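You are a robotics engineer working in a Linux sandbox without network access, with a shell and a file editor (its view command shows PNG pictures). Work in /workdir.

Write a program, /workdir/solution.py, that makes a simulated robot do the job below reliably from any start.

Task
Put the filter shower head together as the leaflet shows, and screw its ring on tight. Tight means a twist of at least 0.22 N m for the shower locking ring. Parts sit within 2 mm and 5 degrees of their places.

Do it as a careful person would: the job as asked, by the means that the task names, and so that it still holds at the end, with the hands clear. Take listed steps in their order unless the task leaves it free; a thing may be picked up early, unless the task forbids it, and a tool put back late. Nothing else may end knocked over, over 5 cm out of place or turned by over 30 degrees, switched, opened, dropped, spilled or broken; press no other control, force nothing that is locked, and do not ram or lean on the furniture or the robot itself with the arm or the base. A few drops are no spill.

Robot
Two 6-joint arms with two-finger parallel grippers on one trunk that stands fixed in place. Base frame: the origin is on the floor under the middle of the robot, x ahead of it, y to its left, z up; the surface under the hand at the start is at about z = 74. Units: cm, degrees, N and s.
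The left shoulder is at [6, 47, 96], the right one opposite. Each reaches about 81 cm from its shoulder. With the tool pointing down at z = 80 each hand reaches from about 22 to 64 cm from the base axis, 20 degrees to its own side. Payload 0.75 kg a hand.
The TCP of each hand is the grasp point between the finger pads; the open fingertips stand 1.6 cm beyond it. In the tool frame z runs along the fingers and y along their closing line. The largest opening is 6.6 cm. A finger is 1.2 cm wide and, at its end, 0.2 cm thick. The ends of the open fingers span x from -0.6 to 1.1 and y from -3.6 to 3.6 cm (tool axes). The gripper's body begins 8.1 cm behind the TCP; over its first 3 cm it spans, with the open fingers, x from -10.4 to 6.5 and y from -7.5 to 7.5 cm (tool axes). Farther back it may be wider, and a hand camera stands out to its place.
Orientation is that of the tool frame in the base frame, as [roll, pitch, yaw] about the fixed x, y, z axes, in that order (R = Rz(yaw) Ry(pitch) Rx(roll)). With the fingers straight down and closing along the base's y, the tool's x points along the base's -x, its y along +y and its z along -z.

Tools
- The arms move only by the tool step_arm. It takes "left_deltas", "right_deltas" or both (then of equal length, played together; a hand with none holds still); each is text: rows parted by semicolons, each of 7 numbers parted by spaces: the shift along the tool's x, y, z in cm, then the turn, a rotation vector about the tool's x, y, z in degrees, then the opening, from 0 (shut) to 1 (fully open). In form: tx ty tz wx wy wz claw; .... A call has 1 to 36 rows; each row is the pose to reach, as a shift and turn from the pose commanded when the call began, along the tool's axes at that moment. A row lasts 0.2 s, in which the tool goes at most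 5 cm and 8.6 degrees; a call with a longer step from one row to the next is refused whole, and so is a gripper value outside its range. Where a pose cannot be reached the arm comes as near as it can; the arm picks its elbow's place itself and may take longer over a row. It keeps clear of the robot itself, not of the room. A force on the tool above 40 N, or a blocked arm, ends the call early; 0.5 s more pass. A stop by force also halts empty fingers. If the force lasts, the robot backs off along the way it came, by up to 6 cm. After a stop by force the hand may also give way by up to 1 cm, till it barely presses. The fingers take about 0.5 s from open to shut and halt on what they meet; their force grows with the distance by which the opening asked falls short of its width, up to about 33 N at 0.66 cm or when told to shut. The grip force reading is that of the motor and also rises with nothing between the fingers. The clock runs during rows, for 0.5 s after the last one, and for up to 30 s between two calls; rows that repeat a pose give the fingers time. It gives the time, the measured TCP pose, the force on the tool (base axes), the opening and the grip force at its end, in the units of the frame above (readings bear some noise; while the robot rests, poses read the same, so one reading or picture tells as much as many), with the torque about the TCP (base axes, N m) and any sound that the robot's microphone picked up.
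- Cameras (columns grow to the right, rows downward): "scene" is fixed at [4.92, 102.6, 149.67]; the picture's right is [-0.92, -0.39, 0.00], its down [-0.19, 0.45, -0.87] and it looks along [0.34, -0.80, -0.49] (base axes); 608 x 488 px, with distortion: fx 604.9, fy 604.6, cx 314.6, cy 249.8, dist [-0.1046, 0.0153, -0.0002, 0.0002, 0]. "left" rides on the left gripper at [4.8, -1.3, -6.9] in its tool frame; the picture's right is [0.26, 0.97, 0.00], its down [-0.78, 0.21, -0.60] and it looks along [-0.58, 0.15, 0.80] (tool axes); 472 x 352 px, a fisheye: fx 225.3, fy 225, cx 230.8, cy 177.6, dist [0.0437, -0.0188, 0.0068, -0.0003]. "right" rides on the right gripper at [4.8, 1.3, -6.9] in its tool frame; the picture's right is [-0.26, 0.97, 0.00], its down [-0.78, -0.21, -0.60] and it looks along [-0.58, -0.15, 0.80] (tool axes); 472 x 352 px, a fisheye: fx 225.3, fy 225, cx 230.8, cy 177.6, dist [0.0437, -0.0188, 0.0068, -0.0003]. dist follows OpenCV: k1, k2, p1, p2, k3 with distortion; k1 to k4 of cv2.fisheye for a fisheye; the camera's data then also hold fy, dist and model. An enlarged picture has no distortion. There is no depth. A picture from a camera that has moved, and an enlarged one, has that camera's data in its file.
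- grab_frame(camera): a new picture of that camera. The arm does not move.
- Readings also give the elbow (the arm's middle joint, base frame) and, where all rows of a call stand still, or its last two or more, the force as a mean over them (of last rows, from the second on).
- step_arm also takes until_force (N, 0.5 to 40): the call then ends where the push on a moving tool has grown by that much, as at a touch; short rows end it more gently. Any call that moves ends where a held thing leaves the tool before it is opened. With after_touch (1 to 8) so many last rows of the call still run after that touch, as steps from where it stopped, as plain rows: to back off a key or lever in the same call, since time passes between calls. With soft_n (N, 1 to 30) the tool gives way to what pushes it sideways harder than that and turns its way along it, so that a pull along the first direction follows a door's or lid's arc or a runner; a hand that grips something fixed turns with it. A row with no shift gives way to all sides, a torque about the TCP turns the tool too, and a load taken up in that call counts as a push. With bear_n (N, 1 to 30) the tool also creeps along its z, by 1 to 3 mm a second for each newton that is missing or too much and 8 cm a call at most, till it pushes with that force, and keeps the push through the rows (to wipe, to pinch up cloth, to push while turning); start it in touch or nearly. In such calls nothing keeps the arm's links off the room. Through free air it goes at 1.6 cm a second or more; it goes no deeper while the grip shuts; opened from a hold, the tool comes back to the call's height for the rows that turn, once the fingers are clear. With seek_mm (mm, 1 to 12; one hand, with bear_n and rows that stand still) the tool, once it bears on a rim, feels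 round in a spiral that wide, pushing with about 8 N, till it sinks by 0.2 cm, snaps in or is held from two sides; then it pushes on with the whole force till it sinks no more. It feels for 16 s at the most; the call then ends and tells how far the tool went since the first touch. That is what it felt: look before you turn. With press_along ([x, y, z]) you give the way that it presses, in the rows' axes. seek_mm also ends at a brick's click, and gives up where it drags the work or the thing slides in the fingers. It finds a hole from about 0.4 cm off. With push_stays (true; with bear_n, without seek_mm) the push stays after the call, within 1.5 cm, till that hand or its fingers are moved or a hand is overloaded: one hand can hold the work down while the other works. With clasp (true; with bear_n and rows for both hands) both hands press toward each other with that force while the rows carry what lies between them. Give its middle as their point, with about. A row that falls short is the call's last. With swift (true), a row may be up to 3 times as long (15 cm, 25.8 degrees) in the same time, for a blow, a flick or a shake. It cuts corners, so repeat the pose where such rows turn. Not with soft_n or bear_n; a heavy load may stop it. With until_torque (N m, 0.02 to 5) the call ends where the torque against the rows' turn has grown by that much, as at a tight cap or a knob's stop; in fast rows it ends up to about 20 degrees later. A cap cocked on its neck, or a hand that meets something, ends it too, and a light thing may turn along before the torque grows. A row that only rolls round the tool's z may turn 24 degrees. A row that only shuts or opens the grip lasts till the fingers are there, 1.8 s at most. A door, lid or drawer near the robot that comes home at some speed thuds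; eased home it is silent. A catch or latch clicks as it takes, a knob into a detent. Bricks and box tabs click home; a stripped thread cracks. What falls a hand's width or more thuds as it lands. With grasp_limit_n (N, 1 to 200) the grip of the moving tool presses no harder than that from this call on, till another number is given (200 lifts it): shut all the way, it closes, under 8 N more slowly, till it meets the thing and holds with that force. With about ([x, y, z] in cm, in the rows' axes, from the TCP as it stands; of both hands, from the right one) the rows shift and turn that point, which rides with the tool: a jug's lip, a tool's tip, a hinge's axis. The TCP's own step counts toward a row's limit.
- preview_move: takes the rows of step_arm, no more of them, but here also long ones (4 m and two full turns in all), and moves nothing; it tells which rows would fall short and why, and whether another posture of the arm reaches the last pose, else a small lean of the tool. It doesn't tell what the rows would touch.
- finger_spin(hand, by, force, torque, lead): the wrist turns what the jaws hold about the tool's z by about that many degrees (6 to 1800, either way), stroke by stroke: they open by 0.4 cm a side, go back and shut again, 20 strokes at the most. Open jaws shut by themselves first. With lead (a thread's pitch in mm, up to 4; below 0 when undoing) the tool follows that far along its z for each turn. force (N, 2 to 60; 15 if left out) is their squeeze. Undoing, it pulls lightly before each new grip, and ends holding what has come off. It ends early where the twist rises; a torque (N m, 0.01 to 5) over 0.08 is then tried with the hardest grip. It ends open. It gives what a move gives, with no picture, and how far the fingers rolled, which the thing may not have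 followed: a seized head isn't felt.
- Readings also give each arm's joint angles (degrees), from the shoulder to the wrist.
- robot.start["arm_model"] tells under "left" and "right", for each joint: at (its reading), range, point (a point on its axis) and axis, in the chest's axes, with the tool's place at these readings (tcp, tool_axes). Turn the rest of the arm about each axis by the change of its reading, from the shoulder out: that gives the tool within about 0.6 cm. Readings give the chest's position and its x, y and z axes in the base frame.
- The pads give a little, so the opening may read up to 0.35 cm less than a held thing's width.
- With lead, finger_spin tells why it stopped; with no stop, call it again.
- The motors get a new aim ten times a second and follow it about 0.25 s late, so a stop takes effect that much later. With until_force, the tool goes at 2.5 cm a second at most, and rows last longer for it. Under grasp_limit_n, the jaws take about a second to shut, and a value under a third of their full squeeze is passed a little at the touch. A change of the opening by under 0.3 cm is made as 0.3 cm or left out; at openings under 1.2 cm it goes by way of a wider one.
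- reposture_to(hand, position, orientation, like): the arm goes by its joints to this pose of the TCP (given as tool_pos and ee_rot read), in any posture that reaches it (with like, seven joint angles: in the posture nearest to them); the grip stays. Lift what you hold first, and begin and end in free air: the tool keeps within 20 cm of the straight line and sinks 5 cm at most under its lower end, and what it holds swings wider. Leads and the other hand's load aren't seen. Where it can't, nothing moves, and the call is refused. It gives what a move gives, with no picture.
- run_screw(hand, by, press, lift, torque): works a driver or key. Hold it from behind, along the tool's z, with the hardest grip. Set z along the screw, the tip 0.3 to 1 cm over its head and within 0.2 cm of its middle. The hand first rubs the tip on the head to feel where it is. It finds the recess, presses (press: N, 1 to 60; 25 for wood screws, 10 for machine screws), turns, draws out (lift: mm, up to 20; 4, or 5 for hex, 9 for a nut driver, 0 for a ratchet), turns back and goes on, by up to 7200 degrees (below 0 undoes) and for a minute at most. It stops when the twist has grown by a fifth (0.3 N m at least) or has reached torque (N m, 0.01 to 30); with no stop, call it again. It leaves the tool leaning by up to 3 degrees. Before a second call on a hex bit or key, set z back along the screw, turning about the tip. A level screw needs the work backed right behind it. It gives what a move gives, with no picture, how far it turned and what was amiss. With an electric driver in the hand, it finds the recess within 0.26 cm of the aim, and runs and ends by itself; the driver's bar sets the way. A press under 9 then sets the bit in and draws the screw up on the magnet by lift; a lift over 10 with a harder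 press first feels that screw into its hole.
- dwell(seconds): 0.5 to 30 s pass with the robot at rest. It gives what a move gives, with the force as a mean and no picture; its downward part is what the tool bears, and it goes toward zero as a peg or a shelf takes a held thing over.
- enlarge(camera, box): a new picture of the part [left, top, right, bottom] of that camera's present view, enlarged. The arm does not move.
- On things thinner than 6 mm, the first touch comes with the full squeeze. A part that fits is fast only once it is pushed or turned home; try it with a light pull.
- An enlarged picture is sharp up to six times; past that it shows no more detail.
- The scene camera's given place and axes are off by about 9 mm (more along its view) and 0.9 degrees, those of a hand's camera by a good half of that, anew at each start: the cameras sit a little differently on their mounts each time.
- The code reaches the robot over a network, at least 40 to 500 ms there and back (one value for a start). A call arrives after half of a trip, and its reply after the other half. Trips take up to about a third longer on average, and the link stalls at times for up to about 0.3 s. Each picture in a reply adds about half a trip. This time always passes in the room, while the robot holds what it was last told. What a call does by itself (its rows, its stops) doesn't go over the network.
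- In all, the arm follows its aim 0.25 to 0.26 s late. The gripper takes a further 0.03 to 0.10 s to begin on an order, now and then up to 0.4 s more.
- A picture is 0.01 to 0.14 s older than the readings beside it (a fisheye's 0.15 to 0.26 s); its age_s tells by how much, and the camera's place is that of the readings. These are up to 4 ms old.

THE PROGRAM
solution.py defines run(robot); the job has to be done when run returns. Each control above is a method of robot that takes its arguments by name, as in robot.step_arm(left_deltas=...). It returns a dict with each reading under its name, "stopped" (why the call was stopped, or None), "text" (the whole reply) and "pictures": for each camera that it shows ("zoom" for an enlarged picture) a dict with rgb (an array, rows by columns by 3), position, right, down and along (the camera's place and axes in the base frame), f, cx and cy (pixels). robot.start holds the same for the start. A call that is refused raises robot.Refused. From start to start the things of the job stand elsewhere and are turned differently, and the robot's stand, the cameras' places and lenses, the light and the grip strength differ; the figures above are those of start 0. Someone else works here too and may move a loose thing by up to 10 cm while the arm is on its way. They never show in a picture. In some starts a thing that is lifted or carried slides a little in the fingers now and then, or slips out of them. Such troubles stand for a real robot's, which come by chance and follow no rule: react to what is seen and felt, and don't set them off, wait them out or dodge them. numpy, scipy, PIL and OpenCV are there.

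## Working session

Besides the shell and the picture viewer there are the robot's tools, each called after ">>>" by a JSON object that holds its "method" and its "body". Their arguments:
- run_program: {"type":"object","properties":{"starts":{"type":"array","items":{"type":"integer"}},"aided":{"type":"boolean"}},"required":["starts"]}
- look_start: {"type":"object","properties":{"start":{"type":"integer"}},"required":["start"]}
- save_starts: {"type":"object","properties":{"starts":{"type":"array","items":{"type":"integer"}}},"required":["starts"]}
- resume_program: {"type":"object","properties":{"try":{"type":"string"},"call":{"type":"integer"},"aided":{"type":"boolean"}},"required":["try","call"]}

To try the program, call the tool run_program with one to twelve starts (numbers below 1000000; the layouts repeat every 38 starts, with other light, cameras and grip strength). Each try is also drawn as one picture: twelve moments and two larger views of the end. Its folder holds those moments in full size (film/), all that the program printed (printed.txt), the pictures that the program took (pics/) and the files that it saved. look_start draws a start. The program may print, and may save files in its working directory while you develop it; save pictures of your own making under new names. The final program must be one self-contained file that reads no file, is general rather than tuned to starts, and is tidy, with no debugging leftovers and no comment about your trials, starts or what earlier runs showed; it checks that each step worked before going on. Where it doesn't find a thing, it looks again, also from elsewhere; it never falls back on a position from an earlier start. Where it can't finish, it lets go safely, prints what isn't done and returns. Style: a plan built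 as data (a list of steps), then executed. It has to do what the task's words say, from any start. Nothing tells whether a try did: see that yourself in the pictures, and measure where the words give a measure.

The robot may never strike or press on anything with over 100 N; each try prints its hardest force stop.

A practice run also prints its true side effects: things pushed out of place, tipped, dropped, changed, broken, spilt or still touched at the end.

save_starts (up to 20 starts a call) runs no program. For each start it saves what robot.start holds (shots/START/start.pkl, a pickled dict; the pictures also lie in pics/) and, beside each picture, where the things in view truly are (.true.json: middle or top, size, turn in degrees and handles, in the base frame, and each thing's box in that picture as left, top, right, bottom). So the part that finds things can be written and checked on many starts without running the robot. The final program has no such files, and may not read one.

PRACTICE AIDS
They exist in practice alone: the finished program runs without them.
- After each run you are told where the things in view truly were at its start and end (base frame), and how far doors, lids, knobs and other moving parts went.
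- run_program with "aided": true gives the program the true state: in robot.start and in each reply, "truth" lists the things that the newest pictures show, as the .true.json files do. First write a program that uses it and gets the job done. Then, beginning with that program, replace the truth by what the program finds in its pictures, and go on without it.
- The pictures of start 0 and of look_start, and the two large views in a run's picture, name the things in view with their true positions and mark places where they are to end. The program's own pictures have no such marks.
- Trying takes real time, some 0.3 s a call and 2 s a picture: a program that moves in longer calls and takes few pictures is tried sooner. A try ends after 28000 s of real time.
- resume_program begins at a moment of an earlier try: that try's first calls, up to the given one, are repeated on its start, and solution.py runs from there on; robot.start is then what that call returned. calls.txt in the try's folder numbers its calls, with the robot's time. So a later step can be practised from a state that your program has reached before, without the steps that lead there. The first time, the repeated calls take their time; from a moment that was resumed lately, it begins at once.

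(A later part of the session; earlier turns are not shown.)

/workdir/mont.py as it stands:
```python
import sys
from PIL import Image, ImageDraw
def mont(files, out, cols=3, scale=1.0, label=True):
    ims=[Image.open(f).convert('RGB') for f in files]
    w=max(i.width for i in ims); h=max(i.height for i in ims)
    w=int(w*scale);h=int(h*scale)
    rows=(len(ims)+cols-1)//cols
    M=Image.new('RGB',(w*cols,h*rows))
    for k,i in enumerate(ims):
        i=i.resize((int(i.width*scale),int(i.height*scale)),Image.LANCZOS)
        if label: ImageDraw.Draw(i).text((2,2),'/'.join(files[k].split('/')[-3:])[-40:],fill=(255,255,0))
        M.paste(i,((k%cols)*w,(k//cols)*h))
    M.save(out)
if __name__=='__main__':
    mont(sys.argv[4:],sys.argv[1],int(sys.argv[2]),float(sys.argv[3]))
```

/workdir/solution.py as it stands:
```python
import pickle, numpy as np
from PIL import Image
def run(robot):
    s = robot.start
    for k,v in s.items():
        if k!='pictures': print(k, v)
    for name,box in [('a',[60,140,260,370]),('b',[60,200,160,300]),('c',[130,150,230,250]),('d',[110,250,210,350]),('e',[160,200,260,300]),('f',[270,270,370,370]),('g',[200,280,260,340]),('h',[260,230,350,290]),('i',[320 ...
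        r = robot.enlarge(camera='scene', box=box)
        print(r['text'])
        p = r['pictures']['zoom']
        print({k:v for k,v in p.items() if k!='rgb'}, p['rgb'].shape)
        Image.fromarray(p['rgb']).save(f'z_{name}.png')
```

View /tmp/m1.png

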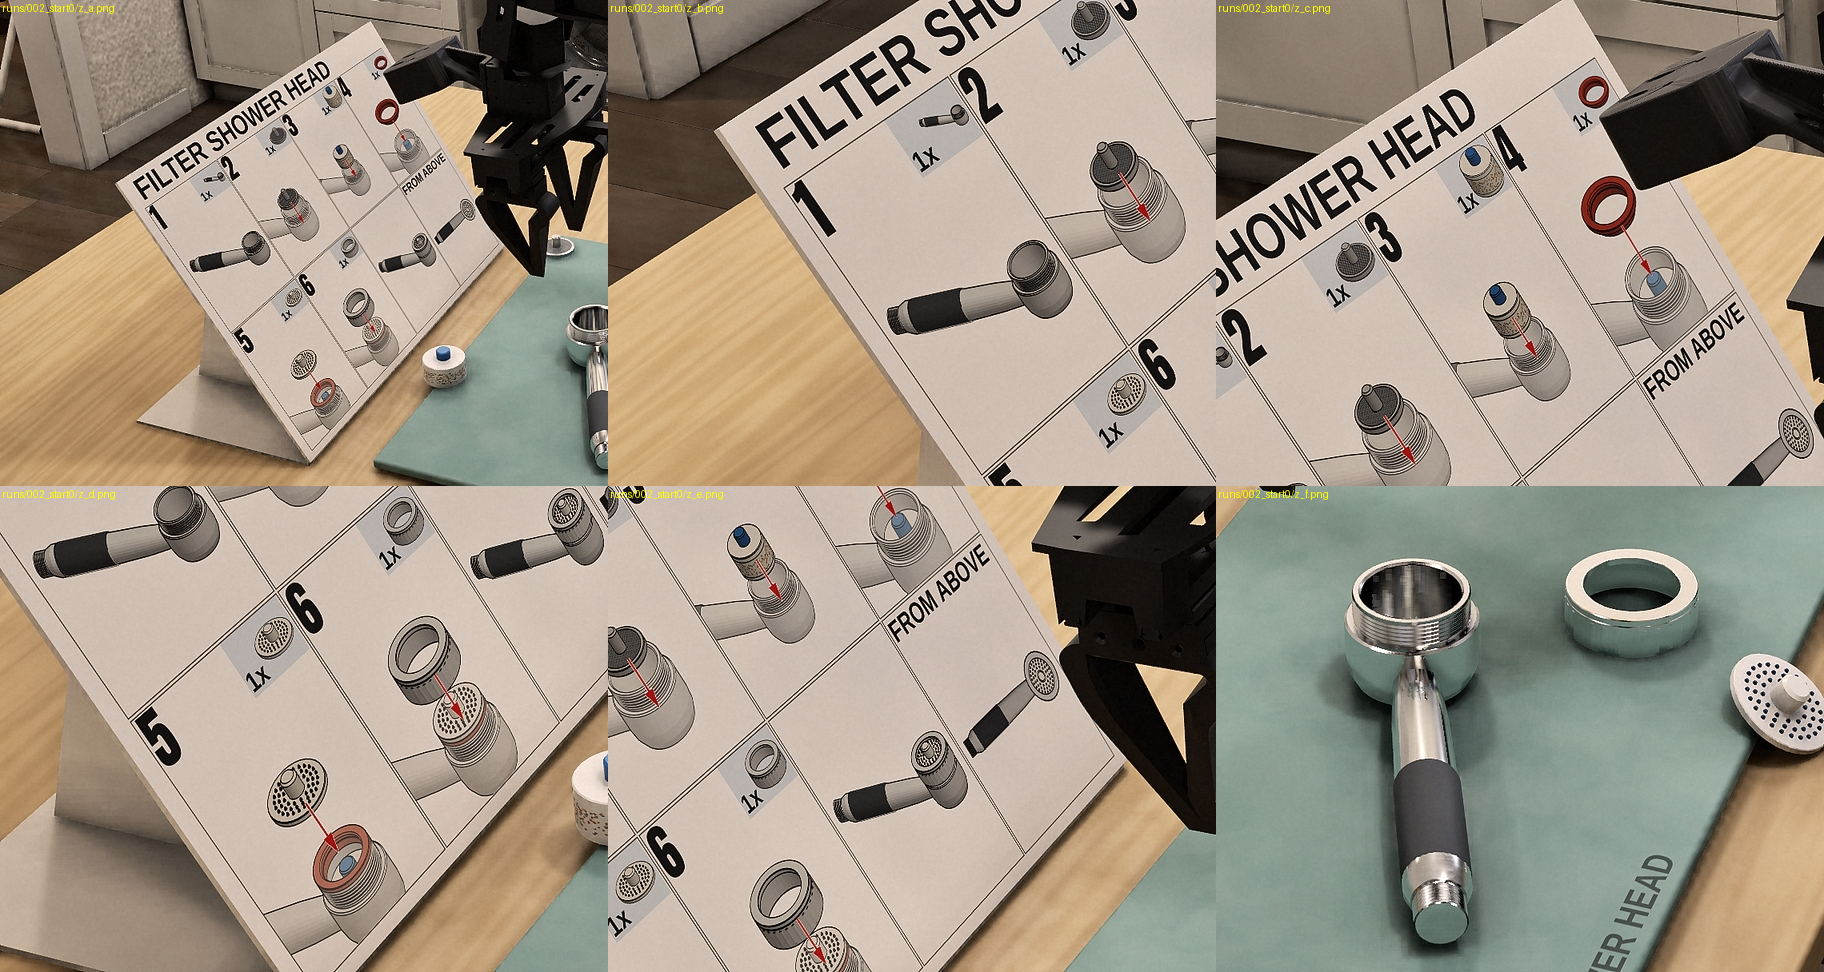

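View /tmp/m2.png

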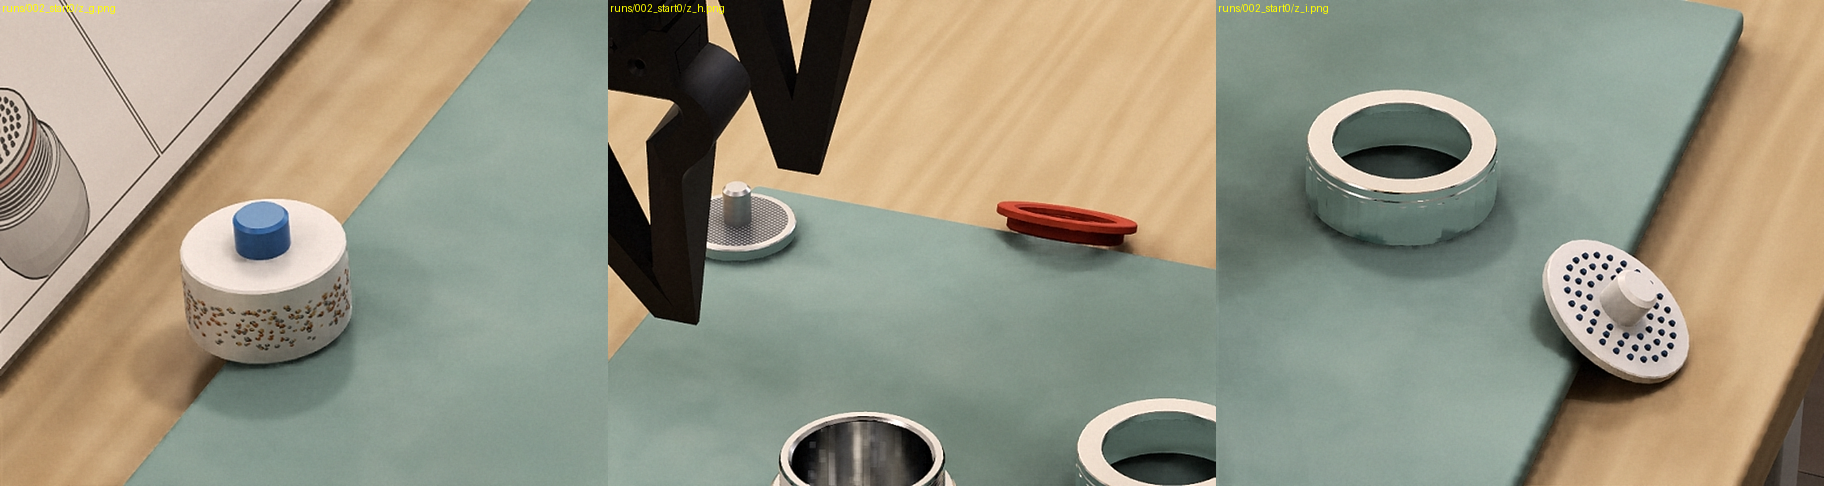

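```bash
cd /workdir; ls shots/1 shots/1/pics; python3 mont.py /tmp/m1.png 4 0.8 shots/{0,1,2,3,4,5,6,7,8,9,10,11}/pics/000_scene.png; python3 mont.py /tmp/m2.png 4 0.8 shots/{12,13,14,15,16,17,18,19}/pics/000_scene.png
python3 - <<'EOF'
import pickle, json
for s in range(20):
    st=pickle.load(open(f'shots/{s}/start.pkl','rb'))
    th={}
    for c in ['scene','left','right']:
        for t in json.load(open(f'shots/{s}/pics/000_{c}.true.json'))['things']: th[t['name']]=t
    print(s, st['left_tool_pos'], st['right_tool_pos'], st['chest position'], st['pictures']['scene']['position'], st['pictures']['scene']['along'])
    for n,t in th.items(): print('    ',n,t['centre'],t['size'],t['yaw'],t['tilt'])
EOF
```

```text
shots/1:
pics
start.pkl

shots/1/pics:
000_left.json
000_left.png
000_left.true.json
000_right.json
000_right.png
000_right.true.json
000_scene.json
000_scene.png
000_scene.true.json
0 [39.36, 31.02, 103.84] [34.69, -7.1, 101.78] [0.0, 0.02, 96.0] [  4.92 102.6  149.67] [ 0.3394 -0.8024 -0.4908]
     hand shower body [43.3, 13.3, 77.5] [20.8, 5.6, 4.6] -63.0 0
     mesh strainer [59.3, -11.5, 76.1] [4.2, 4.2, 1.9] -22.0 0
     bead filter [59.1, 15.2, 76.8] [4.2, 4.2, 3.2] 38.0 0
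     shower seal [48.7, -16.4, 75.2] [4.9, 4.9, 0.8] 2.0 25
     spray plate [31.0, 2.7, 75.8] [5.1, 5.1, 1.8] 147.0 33
     shower locking ring [39.4, -1.2, 76.2] [5.7, 5.7, 2.0] -88.0 0
     green work board [45.7, 6.5, 74.6] [44.0, 28.0, 1.2] -88.0 0
1 [35.28, 28.7, 107.9] [35.32, -1.96, 97.16] [-0.02, 0.01, 96.01] [ 25.71  16.39 168.87] [ 0.1549 -0.0538 -0.9865]
     hand shower body [37.4, 15.7, 77.5] [20.8, 5.6, 4.6] -63.0 0
     mesh strainer [51.4, 7.2, 76.1] [4.2, 4.2, 1.9] 19.0 0
     bead filter [50.0, 28.7, 76.8] [4.2, 4.2, 3.2] -77.0 0
     shower seal [33.5, -14.3, 75.2] [4.9, 4.9, 0.8] 80.0 25
     spray plate [47.2, -8.0, 76.1] [5.1, 5.1, 1.8] 110.0 0
     shower locking ring [33.5, 1.2, 76.2] [5.7, 5.7, 2.0] -88.0 0
     green work board [39.8, 8.9, 74.6] [44.0, 28.0, 1.2] -88.0 0
     shower head leaflet [70.8, 6.9, 87.3] [42.0, 19.3, 26.5] -99.0 0
2 [27.2, 10.17, 105.84] [32.78, -13.37, 99.73] [0.01, 0.01, 95.99] [  9.8   92.78 149.98] [ 0.298  -0.798  -0.5238]
     hand shower body [35.4, 5.7, 77.5] [20.8, 5.6, 4.6] -89.0 0
     mesh strainer [49.9, -2.5, 76.1] [4.2, 4.2, 1.9] -82.0 0
     bead filter [51.0, 7.8, 76.8] [4.2, 4.2, 3.2] -169.0 0
     shower seal [32.1, -20.7, 75.6] [4.9, 4.9, 0.8] 95.0 0
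     spray plate [31.7, -29.0, 75.2] [5.1, 5.1, 1.8] 19.0 12
     shower locking ring [34.8, -12.3, 76.2] [5.7, 5.7, 2.0] -89.0 0
     green work board [41.2, -4.7, 74.6] [44.0, 28.0, 1.2] -89.0 0
     shower head leaflet [68.6, 1.8, 87.3] [42.0, 19.3, 26.5] -90.0 0
3 [26.31, 12.25, 107.68] [32.85, -13.2, 99.77] [-0.02, -0.01, 95.99] [ 18.92 -59.61 143.27] [ 0.3188  0.6972 -0.6421]
     hand shower body [49.9, 7.2, 77.5] [20.8, 5.6, 4.6] -66.0 0
     mesh strainer [38.1, 2.2, 76.1] [4.2, 4.2, 1.9] -134.0 0
     bead filter [61.0, 4.9, 76.8] [4.2, 4.2, 3.2] -172.0 0
     shower seal [48.1, -14.0, 75.6] [4.9, 4.9, 0.8] -4.0 0
     spray plate [41.1, -17.7, 76.1] [5.1, 5.1, 1.8] 176.0 0
     shower locking ring [45.3, -7.1, 76.2] [5.7, 5.7, 2.0] -91.0 0
     green work board [51.9, 0.2, 74.6] [44.0, 28.0, 1.2] -91.0 0
4 [38.65, 15.99, 97.39] [32.27, -14.53, 101.78] [0.0, -0.0, 96.01] [ 19.93 -56.17 149.56] [ 0.1803  0.6517 -0.7367]
     hand shower body [33.0, 6.8, 77.5] [20.8, 5.6, 4.6] 52.0 0
     mesh strainer [53.9, 10.9, 76.1] [4.2, 4.2, 1.9] 5.0 0
     bead filter [54.3, -5.7, 76.8] [4.2, 4.2, 3.2] -4.0 0
     shower seal [29.2, -19.0, 75.6] [4.9, 4.9, 0.8] 69.0 0
     spray plate [47.6, -20.4, 76.1] [5.1, 5.1, 1.8] -84.0 0
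     shower locking ring [38.7, -12.1, 76.2] [5.7, 5.7, 2.0] -14.0 0
     green work board [40.5, -3.0, 74.6] [44.0, 28.0, 1.2] -90.0 0
     shower head leaflet [70.7, -1.9, 87.3] [42.0, 19.3, 26.5] -91.0 0
5 [43.25, 37.06, 107.23] [35.06, -4.55, 97.26] [0.01, -0.01, 96.02] [ 22.    76.21 131.36] [ 0.164  -0.8323 -0.5295]
     hand shower body [35.7, 18.5, 77.5] [20.8, 5.6, 4.6] -84.0 0
     mesh strainer [51.3, 7.7, 76.1] [4.2, 4.2, 1.9] -174.0 0
     bead filter [49.4, 22.0, 76.8] [4.2, 4.2, 3.2] 169.0 0
     shower seal [29.0, -21.2, 74.4] [4.9, 4.9, 0.8] -73.0 0
     spray plate [35.4, -8.5, 76.1] [5.1, 5.1, 1.8] 166.0 0
     shower locking ring [45.2, -2.9, 76.2] [5.7, 5.7, 2.0] -79.0 0
     green work board [39.8, 7.5, 74.6] [44.0, 28.0, 1.2] -86.0 0
     shower head leaflet [69.0, 5.2, 87.3] [42.0, 19.3, 26.5] -94.0 0
     boat funnel [39.5, 68.5, 76.2] [1.8, 1.9, 4.4] -90.0 0
6 [37.37, 18.79, 100.45] [33.69, -10.85, 102.05] [0.01, -0.01, 96.0] [-14.26  53.68 182.35] [ 0.4476 -0.4578 -0.7682]
     hand shower body [39.1, 9.9, 77.5] [20.8, 5.6, 4.6] -15.0 0
     mesh strainer [42.2, -14.7, 76.1] [4.2, 4.2, 1.9] -142.0 0
     bead filter [56.7, 10.0, 76.8] [4.2, 4.2, 3.2] -153.0 0
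     shower seal [44.4, -28.3, 74.4] [4.9, 4.9, 0.8] -7.0 0
     spray plate [31.4, -8.5, 75.7] [5.1, 5.1, 1.8] 36.0 31
     shower locking ring [39.7, -5.3, 76.2] [5.7, 5.7, 2.0] -89.0 0
     green work board [46.0, 2.4, 74.6] [44.0, 28.0, 1.2] -89.0 0
     shower head leaflet [75.0, 0.3, 87.3] [42.0, 19.3, 26.5] -96.0 0
7 [35.56, 26.97, 103.05] [27.7, -8.57, 105.36] [-0.01, -0.01, 95.99] [ 27.3  -54.83 133.78] [ 0.2106  0.7933 -0.5713]
     hand shower body [43.9, 17.6, 77.5] [20.8, 5.6, 4.6] -66.0 0
     mesh strainer [30.8, -8.0, 75.8] [4.2, 4.2, 1.9] 113.0 29
     bead filter [56.0, 12.0, 76.8] [4.2, 4.2, 3.2] 157.0 0
     shower seal [44.2, -10.1, 75.6] [4.9, 4.9, 0.8] -147.0 0
     spray plate [52.5, -11.3, 76.1] [5.1, 5.1, 1.8] 99.0 0
     shower locking ring [39.4, 3.3, 76.2] [5.7, 5.7, 2.0] -91.0 0
     green work board [46.0, 10.7, 74.6] [44.0, 28.0, 1.2] -91.0 0
8 [41.16, 25.65, 101.6] [34.18, -9.1, 102.67] [0.0, 0.01, 96.02] [ 12.28  68.69 129.38] [ 0.3434 -0.784  -0.5172]
     hand shower body [38.0, 21.2, 77.5] [20.8, 5.6, 4.6] -63.0 0
     mesh strainer [30.2, -7.6, 76.1] [4.2, 4.2, 1.9] 37.0 0
     bead filter [43.6, -4.4, 76.8] [4.2, 4.2, 3.2] -141.0 0
     shower seal [53.6, 11.1, 75.6] [4.9, 4.9, 0.8] -105.0 0
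     spray plate [45.4, -14.4, 74.9] [5.1, 5.1, 1.8] 84.0 0
     shower locking ring [34.2, 6.6, 76.2] [5.7, 5.7, 2.0] -88.0 0
     green work board [40.4, 14.4, 74.6] [44.0, 28.0, 1.2] -88.0 0
     shower head leaflet [70.3, 8.9, 87.3] [42.0, 19.3, 26.5] -88.0 0
9 [39.21, 29.93, 101.62] [34.45, -7.76, 97.33] [0.0, 0.0, 96.0] [ 23.1   67.6  143.71] [ 0.2897 -0.6679 -0.6855]
     hand shower body [40.7, 14.0, 77.5] [20.8, 5.6, 4.6] 5.0 0
     mesh strainer [37.1, -10.3, 75.8] [4.2, 4.2, 1.9] -33.0 32
     bead filter [52.3, 28.2, 76.8] [4.2, 4.2, 3.2] -174.0 0
     shower seal [56.8, 14.8, 75.6] [4.9, 4.9, 0.8] -12.0 0
     spray plate [50.7, -7.6, 76.1] [5.1, 5.1, 1.8] -92.0 0
     shower locking ring [43.7, 3.4, 76.2] [5.7, 5.7, 2.0] 2.0 0
     green work board [43.8, 12.3, 74.6] [44.0, 28.0, 1.2] -91.0 0
     shower head leaflet [75.2, 18.7, 87.3] [42.0, 19.3, 26.5] -84.0 0
10 [35.06, 22.82, 101.72] [34.88, -5.7, 97.31] [-0.01, 0.01, 96.01] [   5.06 -104.91  129.33] [ 0.25    0.8994 -0.3584]
     hand shower body [35.9, 7.4, 77.5] [20.8, 5.6, 4.6] 2.0 0
     mesh strainer [36.9, -18.3, 76.1] [4.2, 4.2, 1.9] -36.0 0
     bead filter [52.8, -2.8, 76.8] [4.2, 4.2, 3.2] 57.0 0
     shower seal [53.7, -10.3, 75.6] [4.9, 4.9, 0.8] -12.0 0
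     spray plate [35.0, 16.7, 76.1] [5.1, 5.1, 1.8] -111.0 0
     shower locking ring [43.7, -5.7, 76.2] [5.7, 5.7, 2.0] -91.0 0
     green work board [40.3, 3.2, 74.6] [44.0, 28.0, 1.2] -89.0 0
     shower head leaflet [69.8, 8.7, 87.3] [42.0, 19.3, 26.5] -90.0 0
11 [30.58, 18.0, 109.41] [34.76, -6.37, 97.3] [-0.0, -0.0, 96.02] [ 13.56  68.85 135.06] [ 0.3594 -0.7189 -0.595 ]
     hand shower body [32.8, 14.5, 77.5] [20.8, 5.6, 4.6] -100.0 0
     mesh strainer [48.8, 7.9, 76.1] [4.2, 4.2, 1.9] -62.0 0
     bead filter [47.1, 25.9, 76.8] [4.2, 4.2, 3.2] 78.0 0
     shower seal [46.3, -0.6, 75.6] [4.9, 4.9, 0.8] -121.0 0
     spray plate [40.8, -19.3, 75.2] [5.1, 5.1, 1.8] -130.0 13
     shower locking ring [28.6, -3.5, 76.2] [5.7, 5.7, 2.0] 36.0 0
     green work board [35.2, 5.0, 74.6] [44.0, 28.0, 1.2] -92.0 0
     shower head leaflet [65.4, 12.7, 87.3] [42.0, 19.3, 26.5] -87.0 0
12 [32.36, 14.53, 104.39] [33.49, -11.49, 100.49] [-0.0, 0.03, 95.99] [-12.49 -40.76 134.96] [ 0.6136  0.5606 -0.5561]
     hand shower body [41.4, 6.9, 77.5] [20.8, 5.6, 4.6] 3.0 0
     mesh strainer [38.1, -14.4, 76.1] [4.2, 4.2, 1.9] 9.0 0
     bead filter [50.1, 23.6, 76.8] [4.2, 4.2, 3.2] 58.0 0
     shower seal [50.4, -2.0, 75.6] [4.9, 4.9, 0.8] -9.0 0
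     spray plate [41.4, -21.3, 75.5] [5.1, 5.1, 1.8] -62.0 22
     shower locking ring [33.6, -5.6, 76.2] [5.7, 5.7, 2.0] -86.0 0
     green work board [39.6, 2.4, 74.6] [44.0, 28.0, 1.2] -86.0 0
     shower head leaflet [70.1, 6.8, 87.3] [42.0, 19.3, 26.5] -100.0 0
13 [32.68, 13.79, 103.0] [34.12, -9.49, 100.08] [0.01, -0.01, 96.01] [-14.68  45.36 185.52] [ 0.4393 -0.3677 -0.8196]
     hand shower body [31.7, 8.6, 77.5] [20.8, 5.6, 4.6] 115.0 0
     mesh strainer [41.4, -23.9, 75.7] [4.2, 4.2, 1.9] -138.0 23
     bead filter [48.7, 3.4, 76.8] [4.2, 4.2, 3.2] 172.0 0
     shower seal [27.8, -16.9, 75.6] [4.9, 4.9, 0.8] -121.0 0
     spray plate [48.2, -9.3, 76.1] [5.1, 5.1, 1.8] -142.0 0
     shower locking ring [29.1, -7.1, 76.2] [5.7, 5.7, 2.0] -94.0 0
     green work board [36.1, -0.1, 74.6] [44.0, 28.0, 1.2] -94.0 0
     shower head leaflet [65.4, -0.1, 87.3] [42.0, 19.3, 26.5] -93.0 0
14 [31.72, 15.66, 102.52] [33.76, -10.5, 97.35] [-0.0, 0.02, 96.0] [ 28.01 -48.14 150.96] [ 0.2195  0.6263 -0.7481]
     hand shower body [48.0, 10.4, 77.5] [20.8, 5.6, 4.6] -64.0 0
     mesh strainer [35.3, -5.4, 75.7] [4.2, 4.2, 1.9] -71.0 24
     bead filter [60.9, 21.4, 76.8] [4.2, 4.2, 3.2] 118.0 0
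     shower seal [59.7, -7.8, 75.6] [4.9, 4.9, 0.8] 159.0 0
     spray plate [56.4, -18.1, 76.1] [5.1, 5.1, 1.8] -152.0 0
     shower locking ring [45.2, -5.9, 76.2] [5.7, 5.7, 2.0] -51.0 0
     green work board [50.4, 3.6, 74.6] [44.0, 28.0, 1.2] -89.0 0
15 [33.84, 10.47, 104.02] [32.81, -13.41, 106.18] [-0.01, -0.0, 95.99] [  3.22  33.   159.05] [ 0.4392 -0.4062 -0.8013]
     hand shower body [42.3, 10.2, 77.5] [20.8, 5.6, 4.6] -61.0 0
     mesh strainer [58.6, 1.4, 76.1] [4.2, 4.2, 1.9] 99.0 0
     bead filter [31.4, -2.2, 76.8] [4.2, 4.2, 3.2] 8.0 0
     shower seal [33.3, -26.5, 74.4] [4.9, 4.9, 0.8] -91.0 0
     spray plate [47.5, -17.7, 76.1] [5.1, 5.1, 1.8] -110.0 0
     shower locking ring [39.0, -4.5, 76.2] [5.7, 5.7, 2.0] -86.0 0
     green work board [45.0, 3.5, 74.6] [44.0, 28.0, 1.2] -86.0 0
16 [29.9, 18.99, 110.25] [39.3, -14.26, 97.3] [0.01, 0.0, 96.0] [ -4.05 -54.11 184.48] [ 0.3832  0.455  -0.8039]
     hand shower body [43.2, 7.7, 77.5] [20.8, 5.6, 4.6] -65.0 0
     mesh strainer [57.8, -19.3, 76.1] [4.2, 4.2, 1.9] -145.0 0
     bead filter [56.3, 20.6, 76.8] [4.2, 4.2, 3.2] 64.0 0
     shower seal [55.7, -9.1, 75.6] [4.9, 4.9, 0.8] -178.0 0
     spray plate [39.6, -22.3, 75.6] [5.1, 5.1, 1.8] 107.0 28
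     shower locking ring [39.0, -6.7, 76.2] [5.7, 5.7, 2.0] -90.0 0
     green work board [45.5, 0.8, 74.6] [44.0, 28.0, 1.2] -90.0 0
     shower head leaflet [75.2, 5.1, 87.3] [42.0, 19.3, 26.5] -87.0 0
17 [41.81, 23.85, 101.04] [27.83, -7.99, 106.79] [-0.01, 0.0, 96.0] [ 18.53 -61.24 131.11] [ 0.2458  0.814  -0.5262]
     hand shower body [31.5, 11.6, 77.5] [20.8, 5.6, 4.6] -63.0 0
     mesh strainer [20.1, 3.8, 76.1] [4.2, 4.2, 1.9] 1.0 0
     bead filter [43.0, 20.9, 76.8] [4.2, 4.2, 3.2] -17.0 0
     shower seal [46.7, 11.6, 75.6] [4.9, 4.9, 0.8] 130.0 0
     spray plate [46.7, -12.3, 76.1] [5.1, 5.1, 1.8] -95.0 0
     shower locking ring [29.6, -4.7, 76.2] [5.7, 5.7, 2.0] 74.0 0
     shower head leaflet [62.6, 8.6, 87.3] [42.0, 19.3, 26.5] -88.0 0
     green work board [33.9, 4.8, 74.6] [44.0, 28.0, 1.2] -88.0 0
18 [33.98, 9.83, 97.44] [41.78, -35.25, 101.08] [-0.0, -0.01, 95.99] [ 14.68  85.75 155.12] [ 0.2236 -0.8024 -0.5533]
     hand shower body [38.5, 1.4, 77.5] [20.8, 5.6, 4.6] 16.0 0
     mesh strainer [31.1, -21.4, 76.1] [4.2, 4.2, 1.9] 96.0 0
     bead filter [49.2, -10.7, 76.8] [4.2, 4.2, 3.2] 122.0 0
     shower seal [52.6, -19.2, 75.6] [4.9, 4.9, 0.8] 143.0 0
     spray plate [38.3, -28.2, 74.9] [5.1, 5.1, 1.8] -117.0 0
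     shower locking ring [35.0, -10.2, 76.2] [5.7, 5.7, 2.0] -90.0 0
     green work board [41.4, -2.7, 74.6] [44.0, 28.0, 1.2] -90.0 0
     shower head leaflet [70.4, -1.3, 87.3] [42.0, 19.3, 26.5] -95.0 0
19 [31.45, 16.4, 108.08] [33.1, -12.56, 105.01] [-0.0, -0.01, 96.0] [ 24.15 -58.78 145.21] [ 0.2746  0.6606 -0.6987]
     hand shower body [42.4, 7.4, 77.5] [20.8, 5.6, 4.6] -62.0 0
     mesh strainer [38.3, -22.7, 75.8] [4.2, 4.2, 1.9] 14.0 29
     bead filter [55.4, 14.2, 76.8] [4.2, 4.2, 3.2] 17.0 0
     shower seal [31.4, -13.4, 75.4] [4.9, 4.9, 0.8] -41.0 33
     spray plate [54.0, -13.8, 76.1] [5.1, 5.1, 1.8] -144.0 0
     shower locking ring [40.2, -8.5, 76.2] [5.7, 5.7, 2.0] 177.0 0
     green work board [45.0, 0.7, 74.6] [44.0, 28.0, 1.2] -87.0 0
```

View /tmp/m1.png

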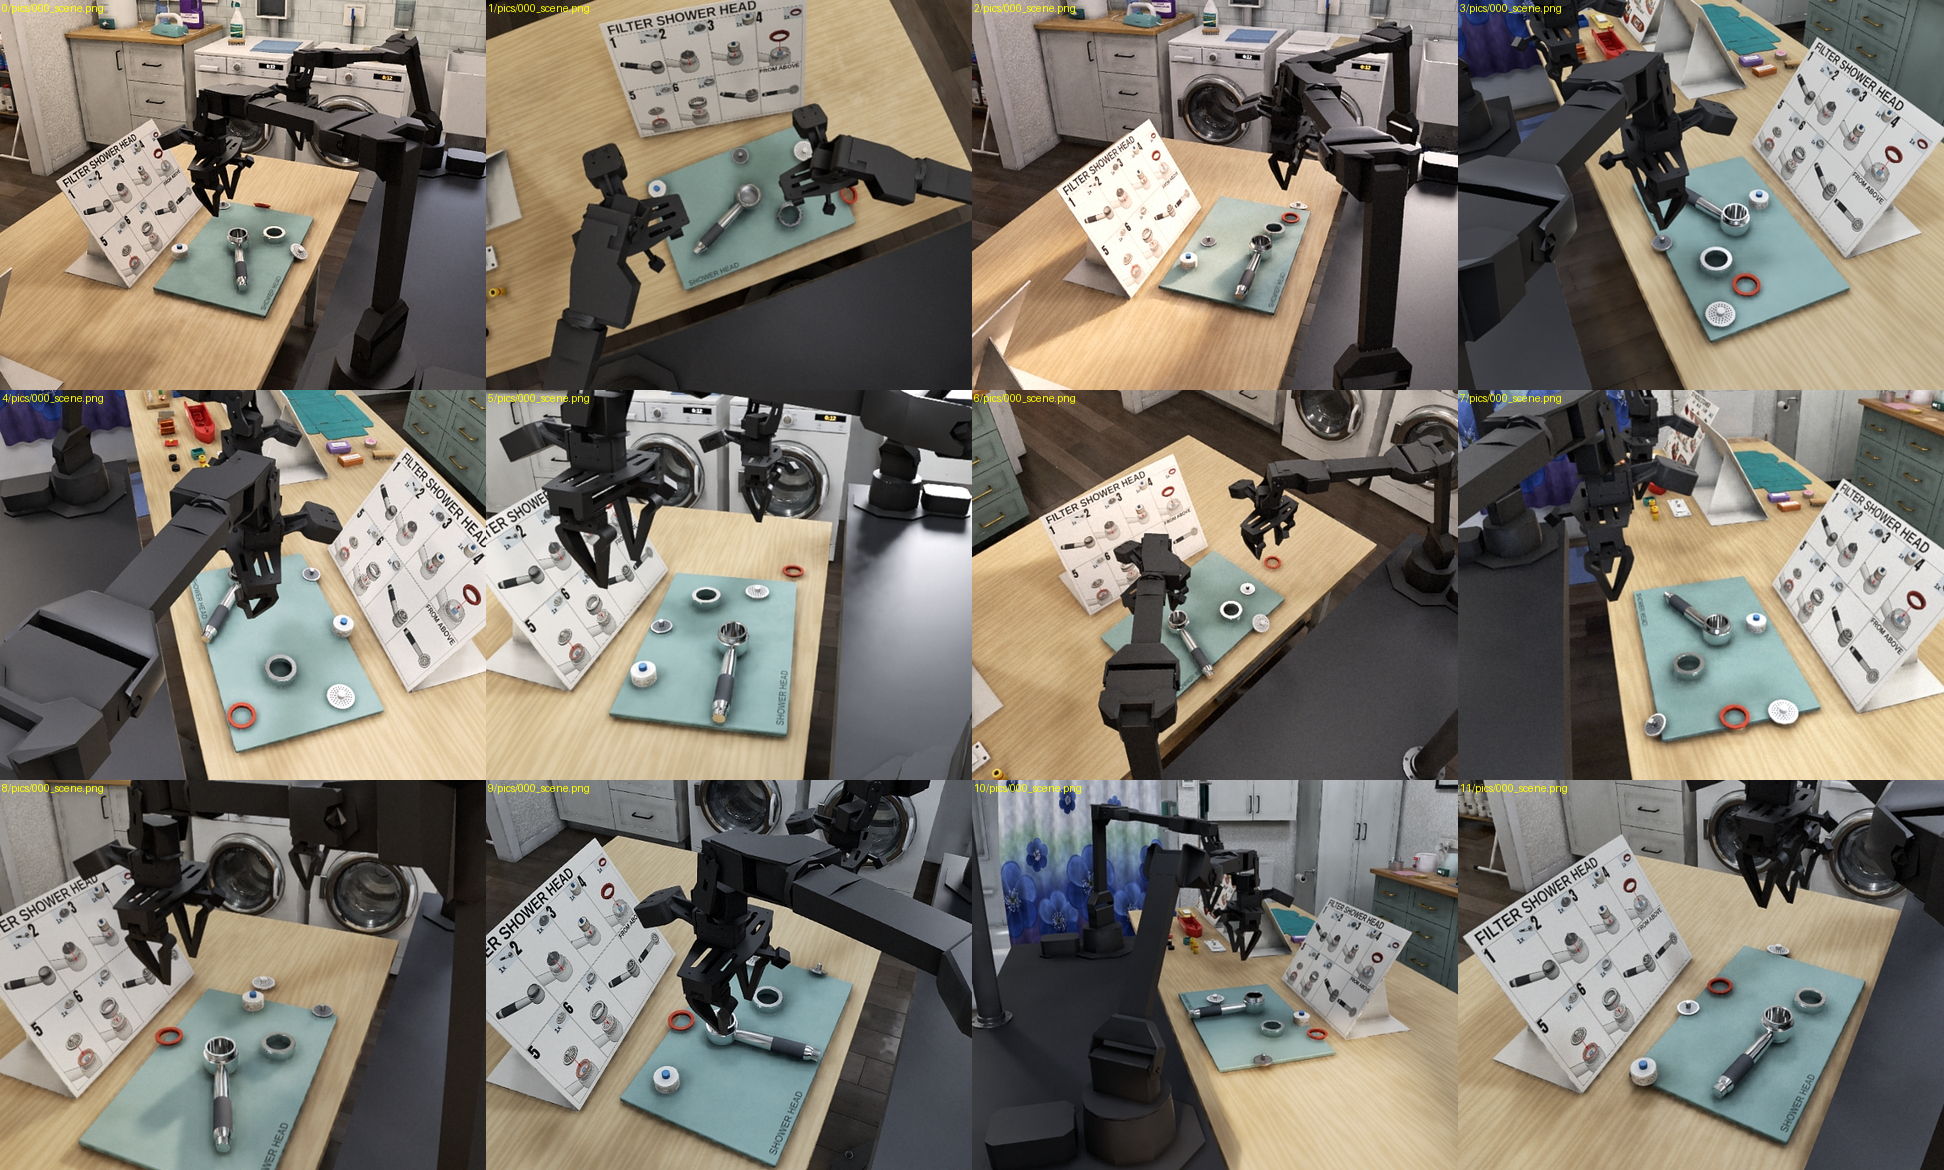

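View /tmp/m2.png

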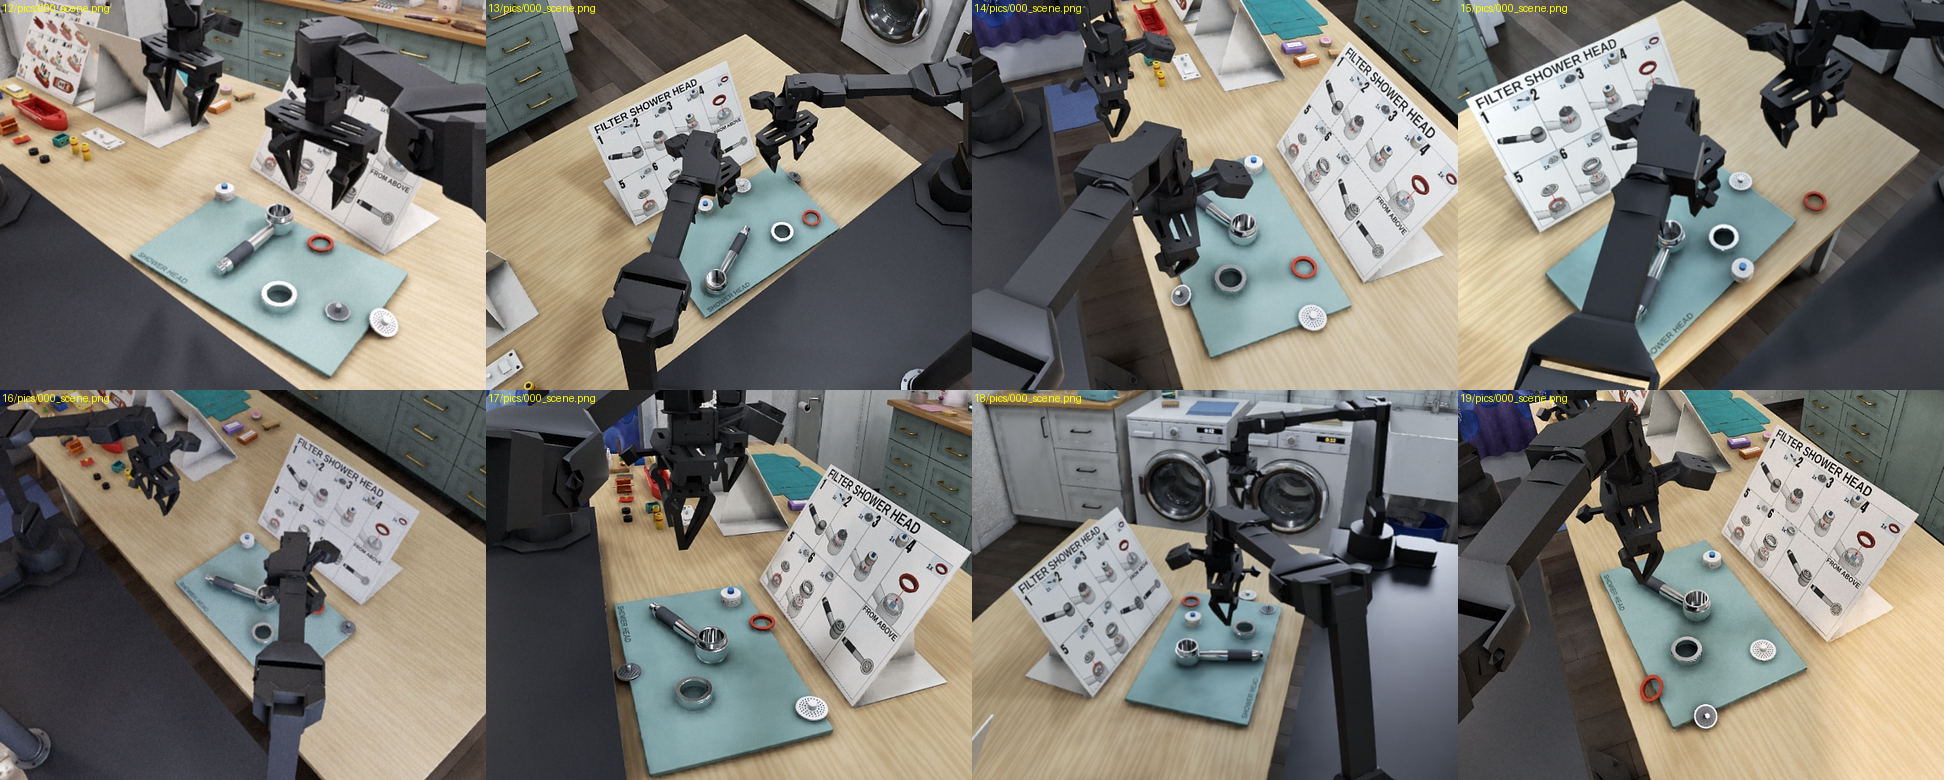

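```bash
cd /workdir; python3 - <<'EOF'
import pickle, json, numpy as np
for s in range(20):
    th={}
    for c in ['scene','left','right']:
        for t in json.load(open(f'shots/{s}/pics/000_{c}.true.json'))['things']: th[t['name']]=t
    b=th['hand shower body']; a=np.radians(b['yaw']); cup=np.array(b['centre'][:2])+7.6*np.array([np.cos(a),np.sin(a)])
    d=lambda p:(round(float(np.hypot(p[0]-6,p[1]-47))),round(float(np.hypot(p[0]-6,p[1]+47))))
    print(s,'cup',cup.round(1),b['yaw'],d(cup),*[ (n.split()[-1],d(th[n]['centre'])) for n in ['mesh strainer','bead filter','shower seal','spray plate','shower locking ring']], th['green work board']['centre'][:2])
EOF
cat > exp_base.py <<'EOF'
import time, pickle, numpy as np
from PIL import Image
from scipy.spatial.transform import Rotation as Rot
def pose(r,h):
    return np.array(r[h+'_tool_pos'],float), Rot.from_euler('xyz',r[h+'_ee_rot'],degrees=True).as_matrix()
def down(yaw=0,tilt=0):
    return Rot.from_euler('z',yaw,degrees=True).as_matrix()@Rot.from_euler('y',-tilt,degrees=True).as_matrix()@np.diag([-1.,1,-1])
class E:
    def __init__(s,robot):
        s.r=robot; s.last=robot.start; s.log=[]; s.grip={'left':1,'right':1}
    def call(s,name,**k):
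        t=time.time()
        r=getattr(s.r,name)(**k)
        if 'left_tool_pos' in r: s.last=r
        s.log.append((name,k,r))
        return r
    def go(s,h,p,R,g=None,step=2.5,hold=1,**k):
        p0,R0=pose(s.last,h)
        if g is not None: s.grip[h]=g
        d=R0.T@(np.array(p)-p0); w=Rot.from_matrix(R0.T@R).as_rotvec(degrees=True)
        n=int(max(1,np.ceil(np.linalg.norm(d)/step),np.ceil(np.linalg.norm(w)/7)))
        rows=[np.r_[d*min(1,i/n),w*min(1,i/n),s.grip[h]] for i in range(1,n+1+hold)]
        r=s.call('step_arm',**{h+'_deltas':';'.join(' '.join('%.3f'%v for v in x) for x in rows)},**k)
        p1,R1=pose(r,h)
        print('go',h,'err',(p1-p).round(2),Rot.from_matrix(R1@R.T).as_rotvec(degrees=True).round(1),r['stopped'],r[h+'_contact_force'],r[h+'_torque'],r[h+'_joint angles'],r['clock'],list(r['pictures']))
        return r
    def save(s):
        pickle.dump((s.r.start,s.log),open('log.pkl','wb'))
EOF
cat exp_base.py > solution.py; cat >> solution.py <<'EOF'
def run(robot):
    e=E(robot)
    t=time.time()
    r=e.go('left',[30,25,100],down(-30)); print(r['text']); print(time.time()-t)
    h='right'
    for i in range(2): r=e.go(h,[35.5,-1.9,86],down(0))
    print(r['text']); print(time.time()-t)
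    r=e.call('enlarge',camera=h,box=[130,60,340,240]); print(r['text'], r.keys())
    r=e.call('enlarge',camera=h,box=[0,0,472,352]); print(r['text'])
    r=e.go(h,[35.5,-1.9,86],down(0),g=0,hold=4)
    r=e.call('enlarge',camera=h,box=[130,60,340,240]); print(r['text'])
    print(time.time()-t)
    r=e.call('grab_frame',camera='scene'); print(r['text'])
    r=e.call('preview_move',right_deltas='-20 0 0 0 0 0 1'); print(r['text'],r.keys())
    r=e.call('dwell',seconds=0.5); print(r['text'],r.keys())
    for dx in [0.1,0.1,0.1,0.1,0.1,-0.1,-0.1,-0.1,-0.1,-0.1]:
        r=e.call('step_arm',right_deltas='%f 0 0 0 0 0 0'%dx); print(r['right_tool_pos'],r['right_ee_rot'],r['right_contact_force'],r['clock'],time.time()-t)
    e.save()
EOF
```

```text
0 cup [46.8  6.5] -63.0 (57, 67) ('strainer', (79, 64)) ('filter', (62, 82)) ('seal', (76, 53)) ('plate', (51, 56)) ('ring', (59, 57)) [45.7, 6.5]
1 cup [40.9  8.9] -63.0 (52, 66) ('strainer', (60, 71)) ('filter', (48, 88)) ('seal', (67, 43)) ('plate', (69, 57)) ('ring', (53, 55)) [39.8, 8.9]
2 cup [35.5 -1.9] -89.0 (57, 54) ('strainer', (66, 63)) ('filter', (60, 71)) ('seal', (73, 37)) ('plate', (80, 31)) ('ring', (66, 45)) [41.2, -4.7]
3 cup [53.   0.3] -66.0 (66, 67) ('strainer', (55, 59)) ('filter', (69, 76)) ('seal', (74, 53)) ('plate', (74, 46)) ('ring', (67, 56)) [51.9, 0.2]
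4 cup [37.7 12.8] 52.0 (47, 68) ('strainer', (60, 75)) ('filter', (71, 64)) ('seal', (70, 36)) ('plate', (79, 49)) ('ring', (68, 48)) [40.5, -3.0]
5 cup [36.5 10.9] -84.0 (47, 65) ('strainer', (60, 71)) ('filter', (50, 82)) ('seal', (72, 35)) ('plate', (63, 48)) ('ring', (63, 59)) [39.8, 7.5]
6 cup [46.4  7.9] -15.0 (56, 68) ('strainer', (72, 49)) ('filter', (63, 76)) ('seal', (85, 43)) ('plate', (61, 46)) ('ring', (62, 54)) [46.0, 2.4]
7 cup [47.  10.7] -66.0 (55, 71) ('strainer', (60, 46)) ('filter', (61, 77)) ('seal', (69, 53)) ('plate', (75, 59)) ('ring', (55, 60)) [46.0, 10.7]
8 cup [41.5 14.4] -63.0 (48, 71) ('strainer', (60, 46)) ('filter', (64, 57)) ('seal', (60, 75)) ('plate', (73, 51)) ('ring', (49, 61)) [40.4, 14.4]
9 cup [48.3 14.7] 5.0 (53, 75) ('strainer', (65, 48)) ('filter', (50, 88)) ('seal', (60, 80)) ('plate', (71, 60)) ('ring', (58, 63)) [43.8, 12.3]
10 cup [43.5  7.7] 2.0 (54, 66) ('strainer', (72, 42)) ('filter', (68, 64)) ('seal', (75, 60)) ('plate', (42, 70)) ('ring', (65, 56)) [40.3, 3.2]
11 cup [31.5  7. ] -100.0 (47, 60) ('strainer', (58, 70)) ('filter', (46, 84)) ('seal', (62, 61)) ('plate', (75, 44)) ('ring', (55, 49)) [35.2, 5.0]
12 cup [49.   7.3] 3.0 (59, 69) ('strainer', (69, 46)) ('filter', (50, 83)) ('seal', (66, 63)) ('plate', (77, 44)) ('ring', (59, 50)) [39.6, 2.4]
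13 cup [28.5 15.5] 115.0 (39, 66) ('strainer', (79, 42)) ('filter', (61, 66)) ('seal', (68, 37)) ('plate', (70, 57)) ('ring', (59, 46)) [36.1, -0.1]
14 cup [51.3  3.6] -64.0 (63, 68) ('strainer', (60, 51)) ('filter', (61, 88)) ('seal', (77, 66)) ('plate', (82, 58)) ('ring', (66, 57)) [50.4, 3.6]
15 cup [46.   3.6] -61.0 (59, 64) ('strainer', (70, 71)) ('filter', (55, 51)) ('seal', (78, 34)) ('plate', (77, 51)) ('ring', (61, 54)) [45.0, 3.5]
16 cup [46.4  0.8] -65.0 (61, 63) ('strainer', (84, 59)) ('filter', (57, 84)) ('seal', (75, 63)) ('plate', (77, 42)) ('ring', (63, 52)) [45.5, 0.8]
17 cup [35.   4.8] -63.0 (51, 59) ('strainer', (45, 53)) ('filter', (45, 77)) ('seal', (54, 71)) ('plate', (72, 53)) ('ring', (57, 48)) [33.9, 4.8]
18 cup [45.8  3.5] 16.0 (59, 64) ('strainer', (73, 36)) ('filter', (72, 56)) ('seal', (81, 54)) ('plate', (82, 37)) ('ring', (64, 47)) [41.4, -2.7]
19 cup [46.   0.7] -62.0 (61, 62) ('strainer', (77, 40)) ('filter', (59, 79)) ('seal', (66, 42)) ('plate', (77, 58)) ('ring', (65, 51)) [45.0, 0.7]
```

>>> {"method": "run_program", "body": {"starts": [2], "aided": true}}

```text
start 2: the program ran to its end; ended at 18 s after 20 calls; force stops 0; side effects: none; picture: runs/003_start2/film.png
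truly, at the start (base frame, cm): hand shower body middle [35.4, 5.7, 77.5], turned -89.0 degrees; mesh strainer middle [49.9, -2.5, 76.1], turned -82.0 degrees; bead filter middle [51.0, 7.8, 76.8], turned -169.0 degrees; shower seal middle [32.1, -20.7, 75.6], turned 95.0 degrees; spray plate middle [31.7, -29.0, 75.2], turned 19.0 degrees; shower locking ring middle [34.8, -12.3, 76.2], turned -89.0 degrees; green work board middle [41.2, -4.7, 74.6], turned -89.0 degrees; shower head leaflet middle [68.6, 1.8, 87.3], turned -90.0 degrees
truly, at the end (base frame, cm): hand shower body middle [35.4, 5.7, 77.5], turned -89.0 degrees; mesh strainer middle [49.9, -2.5, 76.1], turned -82.0 degrees; bead filter middle [51.0, 7.8, 76.8], turned -169.0 degrees; shower seal middle [32.1, -20.7, 75.6], turned 95.0 degrees; spray plate middle [31.7, -29.0, 75.2], turned 19.0 degrees; shower locking ring middle [34.8, -12.3, 76.2], turned -89.0 degrees; green work board middle [41.2, -4.7, 74.6], turned -89.0 degrees; shower head leaflet middle [68.6, 1.8, 87.3], turned -90.0 degrees; boat funnel middle [39.5, 58.5, 76.2], turned -90.0 degrees
and cy of its own
go right err [ 0.08  0.09 -0.03] [ 0.1 -0.2  0.1] None [-6.0, -9.1, 1.7] [0.17, -0.21, 0.07] [56.8, 43.4, 0.0, 61.6, -0.1, 74.8, 56.7] 7.8 []
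1.91 times; it has an f, cx and cy of its own
25.27836585044861
taken
right hand would fall short: row 1 (row 1: joint 2 at its end (1 is at the shoulder); short by 10.1 cm and 0.0 degrees; no clear posture reaches the last pose from here) dict_keys(['stopped', 'text', 'right hand would fall short', 'truth', 'pictures'])
clock: 9.6
left_tool_pos: [29.84, 24.86, 99.66]
left_ee_rot: [180.0, -0.8, 150.1]
left_contact_force: [6.3, -6.3, 0.8]
left_mean force: [6.46, -6.48, 1.03]
left_torque: [0.14, 0.2, -0.01]
left_opening: 6.59
left_grip_force: 0.1
left_joint angles: [42.7, -4.5, 0.0, 107.5, 0.2, 77.8, 12.7]
left_elbow: [8.58, 44.6, 126.4]
right_tool_pos: [35.57, -1.8, 85.96]
right_ee_rot: [179.9, 0.2, -179.9]
right_contact_force: [-4.4, -7.9, 0.5]
right_mean force: [-4.93, -8.49, 1.07]
right_torque: [0.14, -0.16, 0.06]
right_opening: 0.0
right_grip_force: 25.9
right_joint angles: [56.9, 43.5, 0.0, 61.5, -0.1, 74.8, 56.7]
right_elbow: [19.6, -26.09, 113.7]
chest position: [0.01, 0.01, 95.99]
chest axes: [[1.0, 0.0, 0.0], [0.0, 1.0, 0.0], [0.0, 0.0, 1.0]] dict_keys(['stopped', 'text', 'clock', 'left_tool_pos', 'left_ee_rot', 'left_contact_force', 'left_mean force', 'left_torque', 'left_opening', 'left_grip_force', 'left_joint angles', 'left_elbow', 'right_tool_pos', 'right_ee_rot', 'right_contact_force', 'right_mean force', 'right_torque', 'right_opening', 'right_grip_force', 'right_joint angles', 'right_elbow', 'chest position', 'chest axes', 'truth', 'pictures'])
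[35.56, -1.8, 85.95] [179.9, 0.2, -179.9] [-4.6, -6.9, 1.0] 10.4 32.430866718292236
[35.39, -1.73, 85.94] [179.9, 0.2, -179.8] [-1.6, -4.3, 2.0] 11.3 34.52444052696228
[35.33, -1.69, 85.91] [179.9, 0.2, -179.9] [2.7, 4.1, 2.5] 12.1 36.7798810005188
[35.21, -1.83, 85.68] [-179.7, -0.1, -179.9] [7.0, 10.5, 2.6] 13.0 38.77547597885132
[35.06, -1.77, 85.62] [-179.7, -0.1, -179.9] [5.9, 9.8, 2.6] 13.8 40.85055947303772
[35.05, -1.78, 85.61] [-179.7, -0.1, -179.9] [-0.8, -2.1, 0.3] 14.7 43.629891872406006
[35.04, -1.78, 85.6] [-179.7, -0.1, -179.9] [-1.9, -2.9, 0.3] 15.6 45.947272062301636
[35.05, -1.78, 85.61] [-179.7, -0.1, -179.9] [-8.0, -11.3, -2.1] 16.4 48.140233516693115
[35.11, -1.77, 85.7] [-179.7, -0.1, -179.9] [-10.5, -16.4, -2.2] 17.4 50.60473299026489
[35.2, -1.75, 85.76] [-179.8, 0.0, -180.0] [-11.5, -17.6, -0.7] 18.2 52.91635012626648
```

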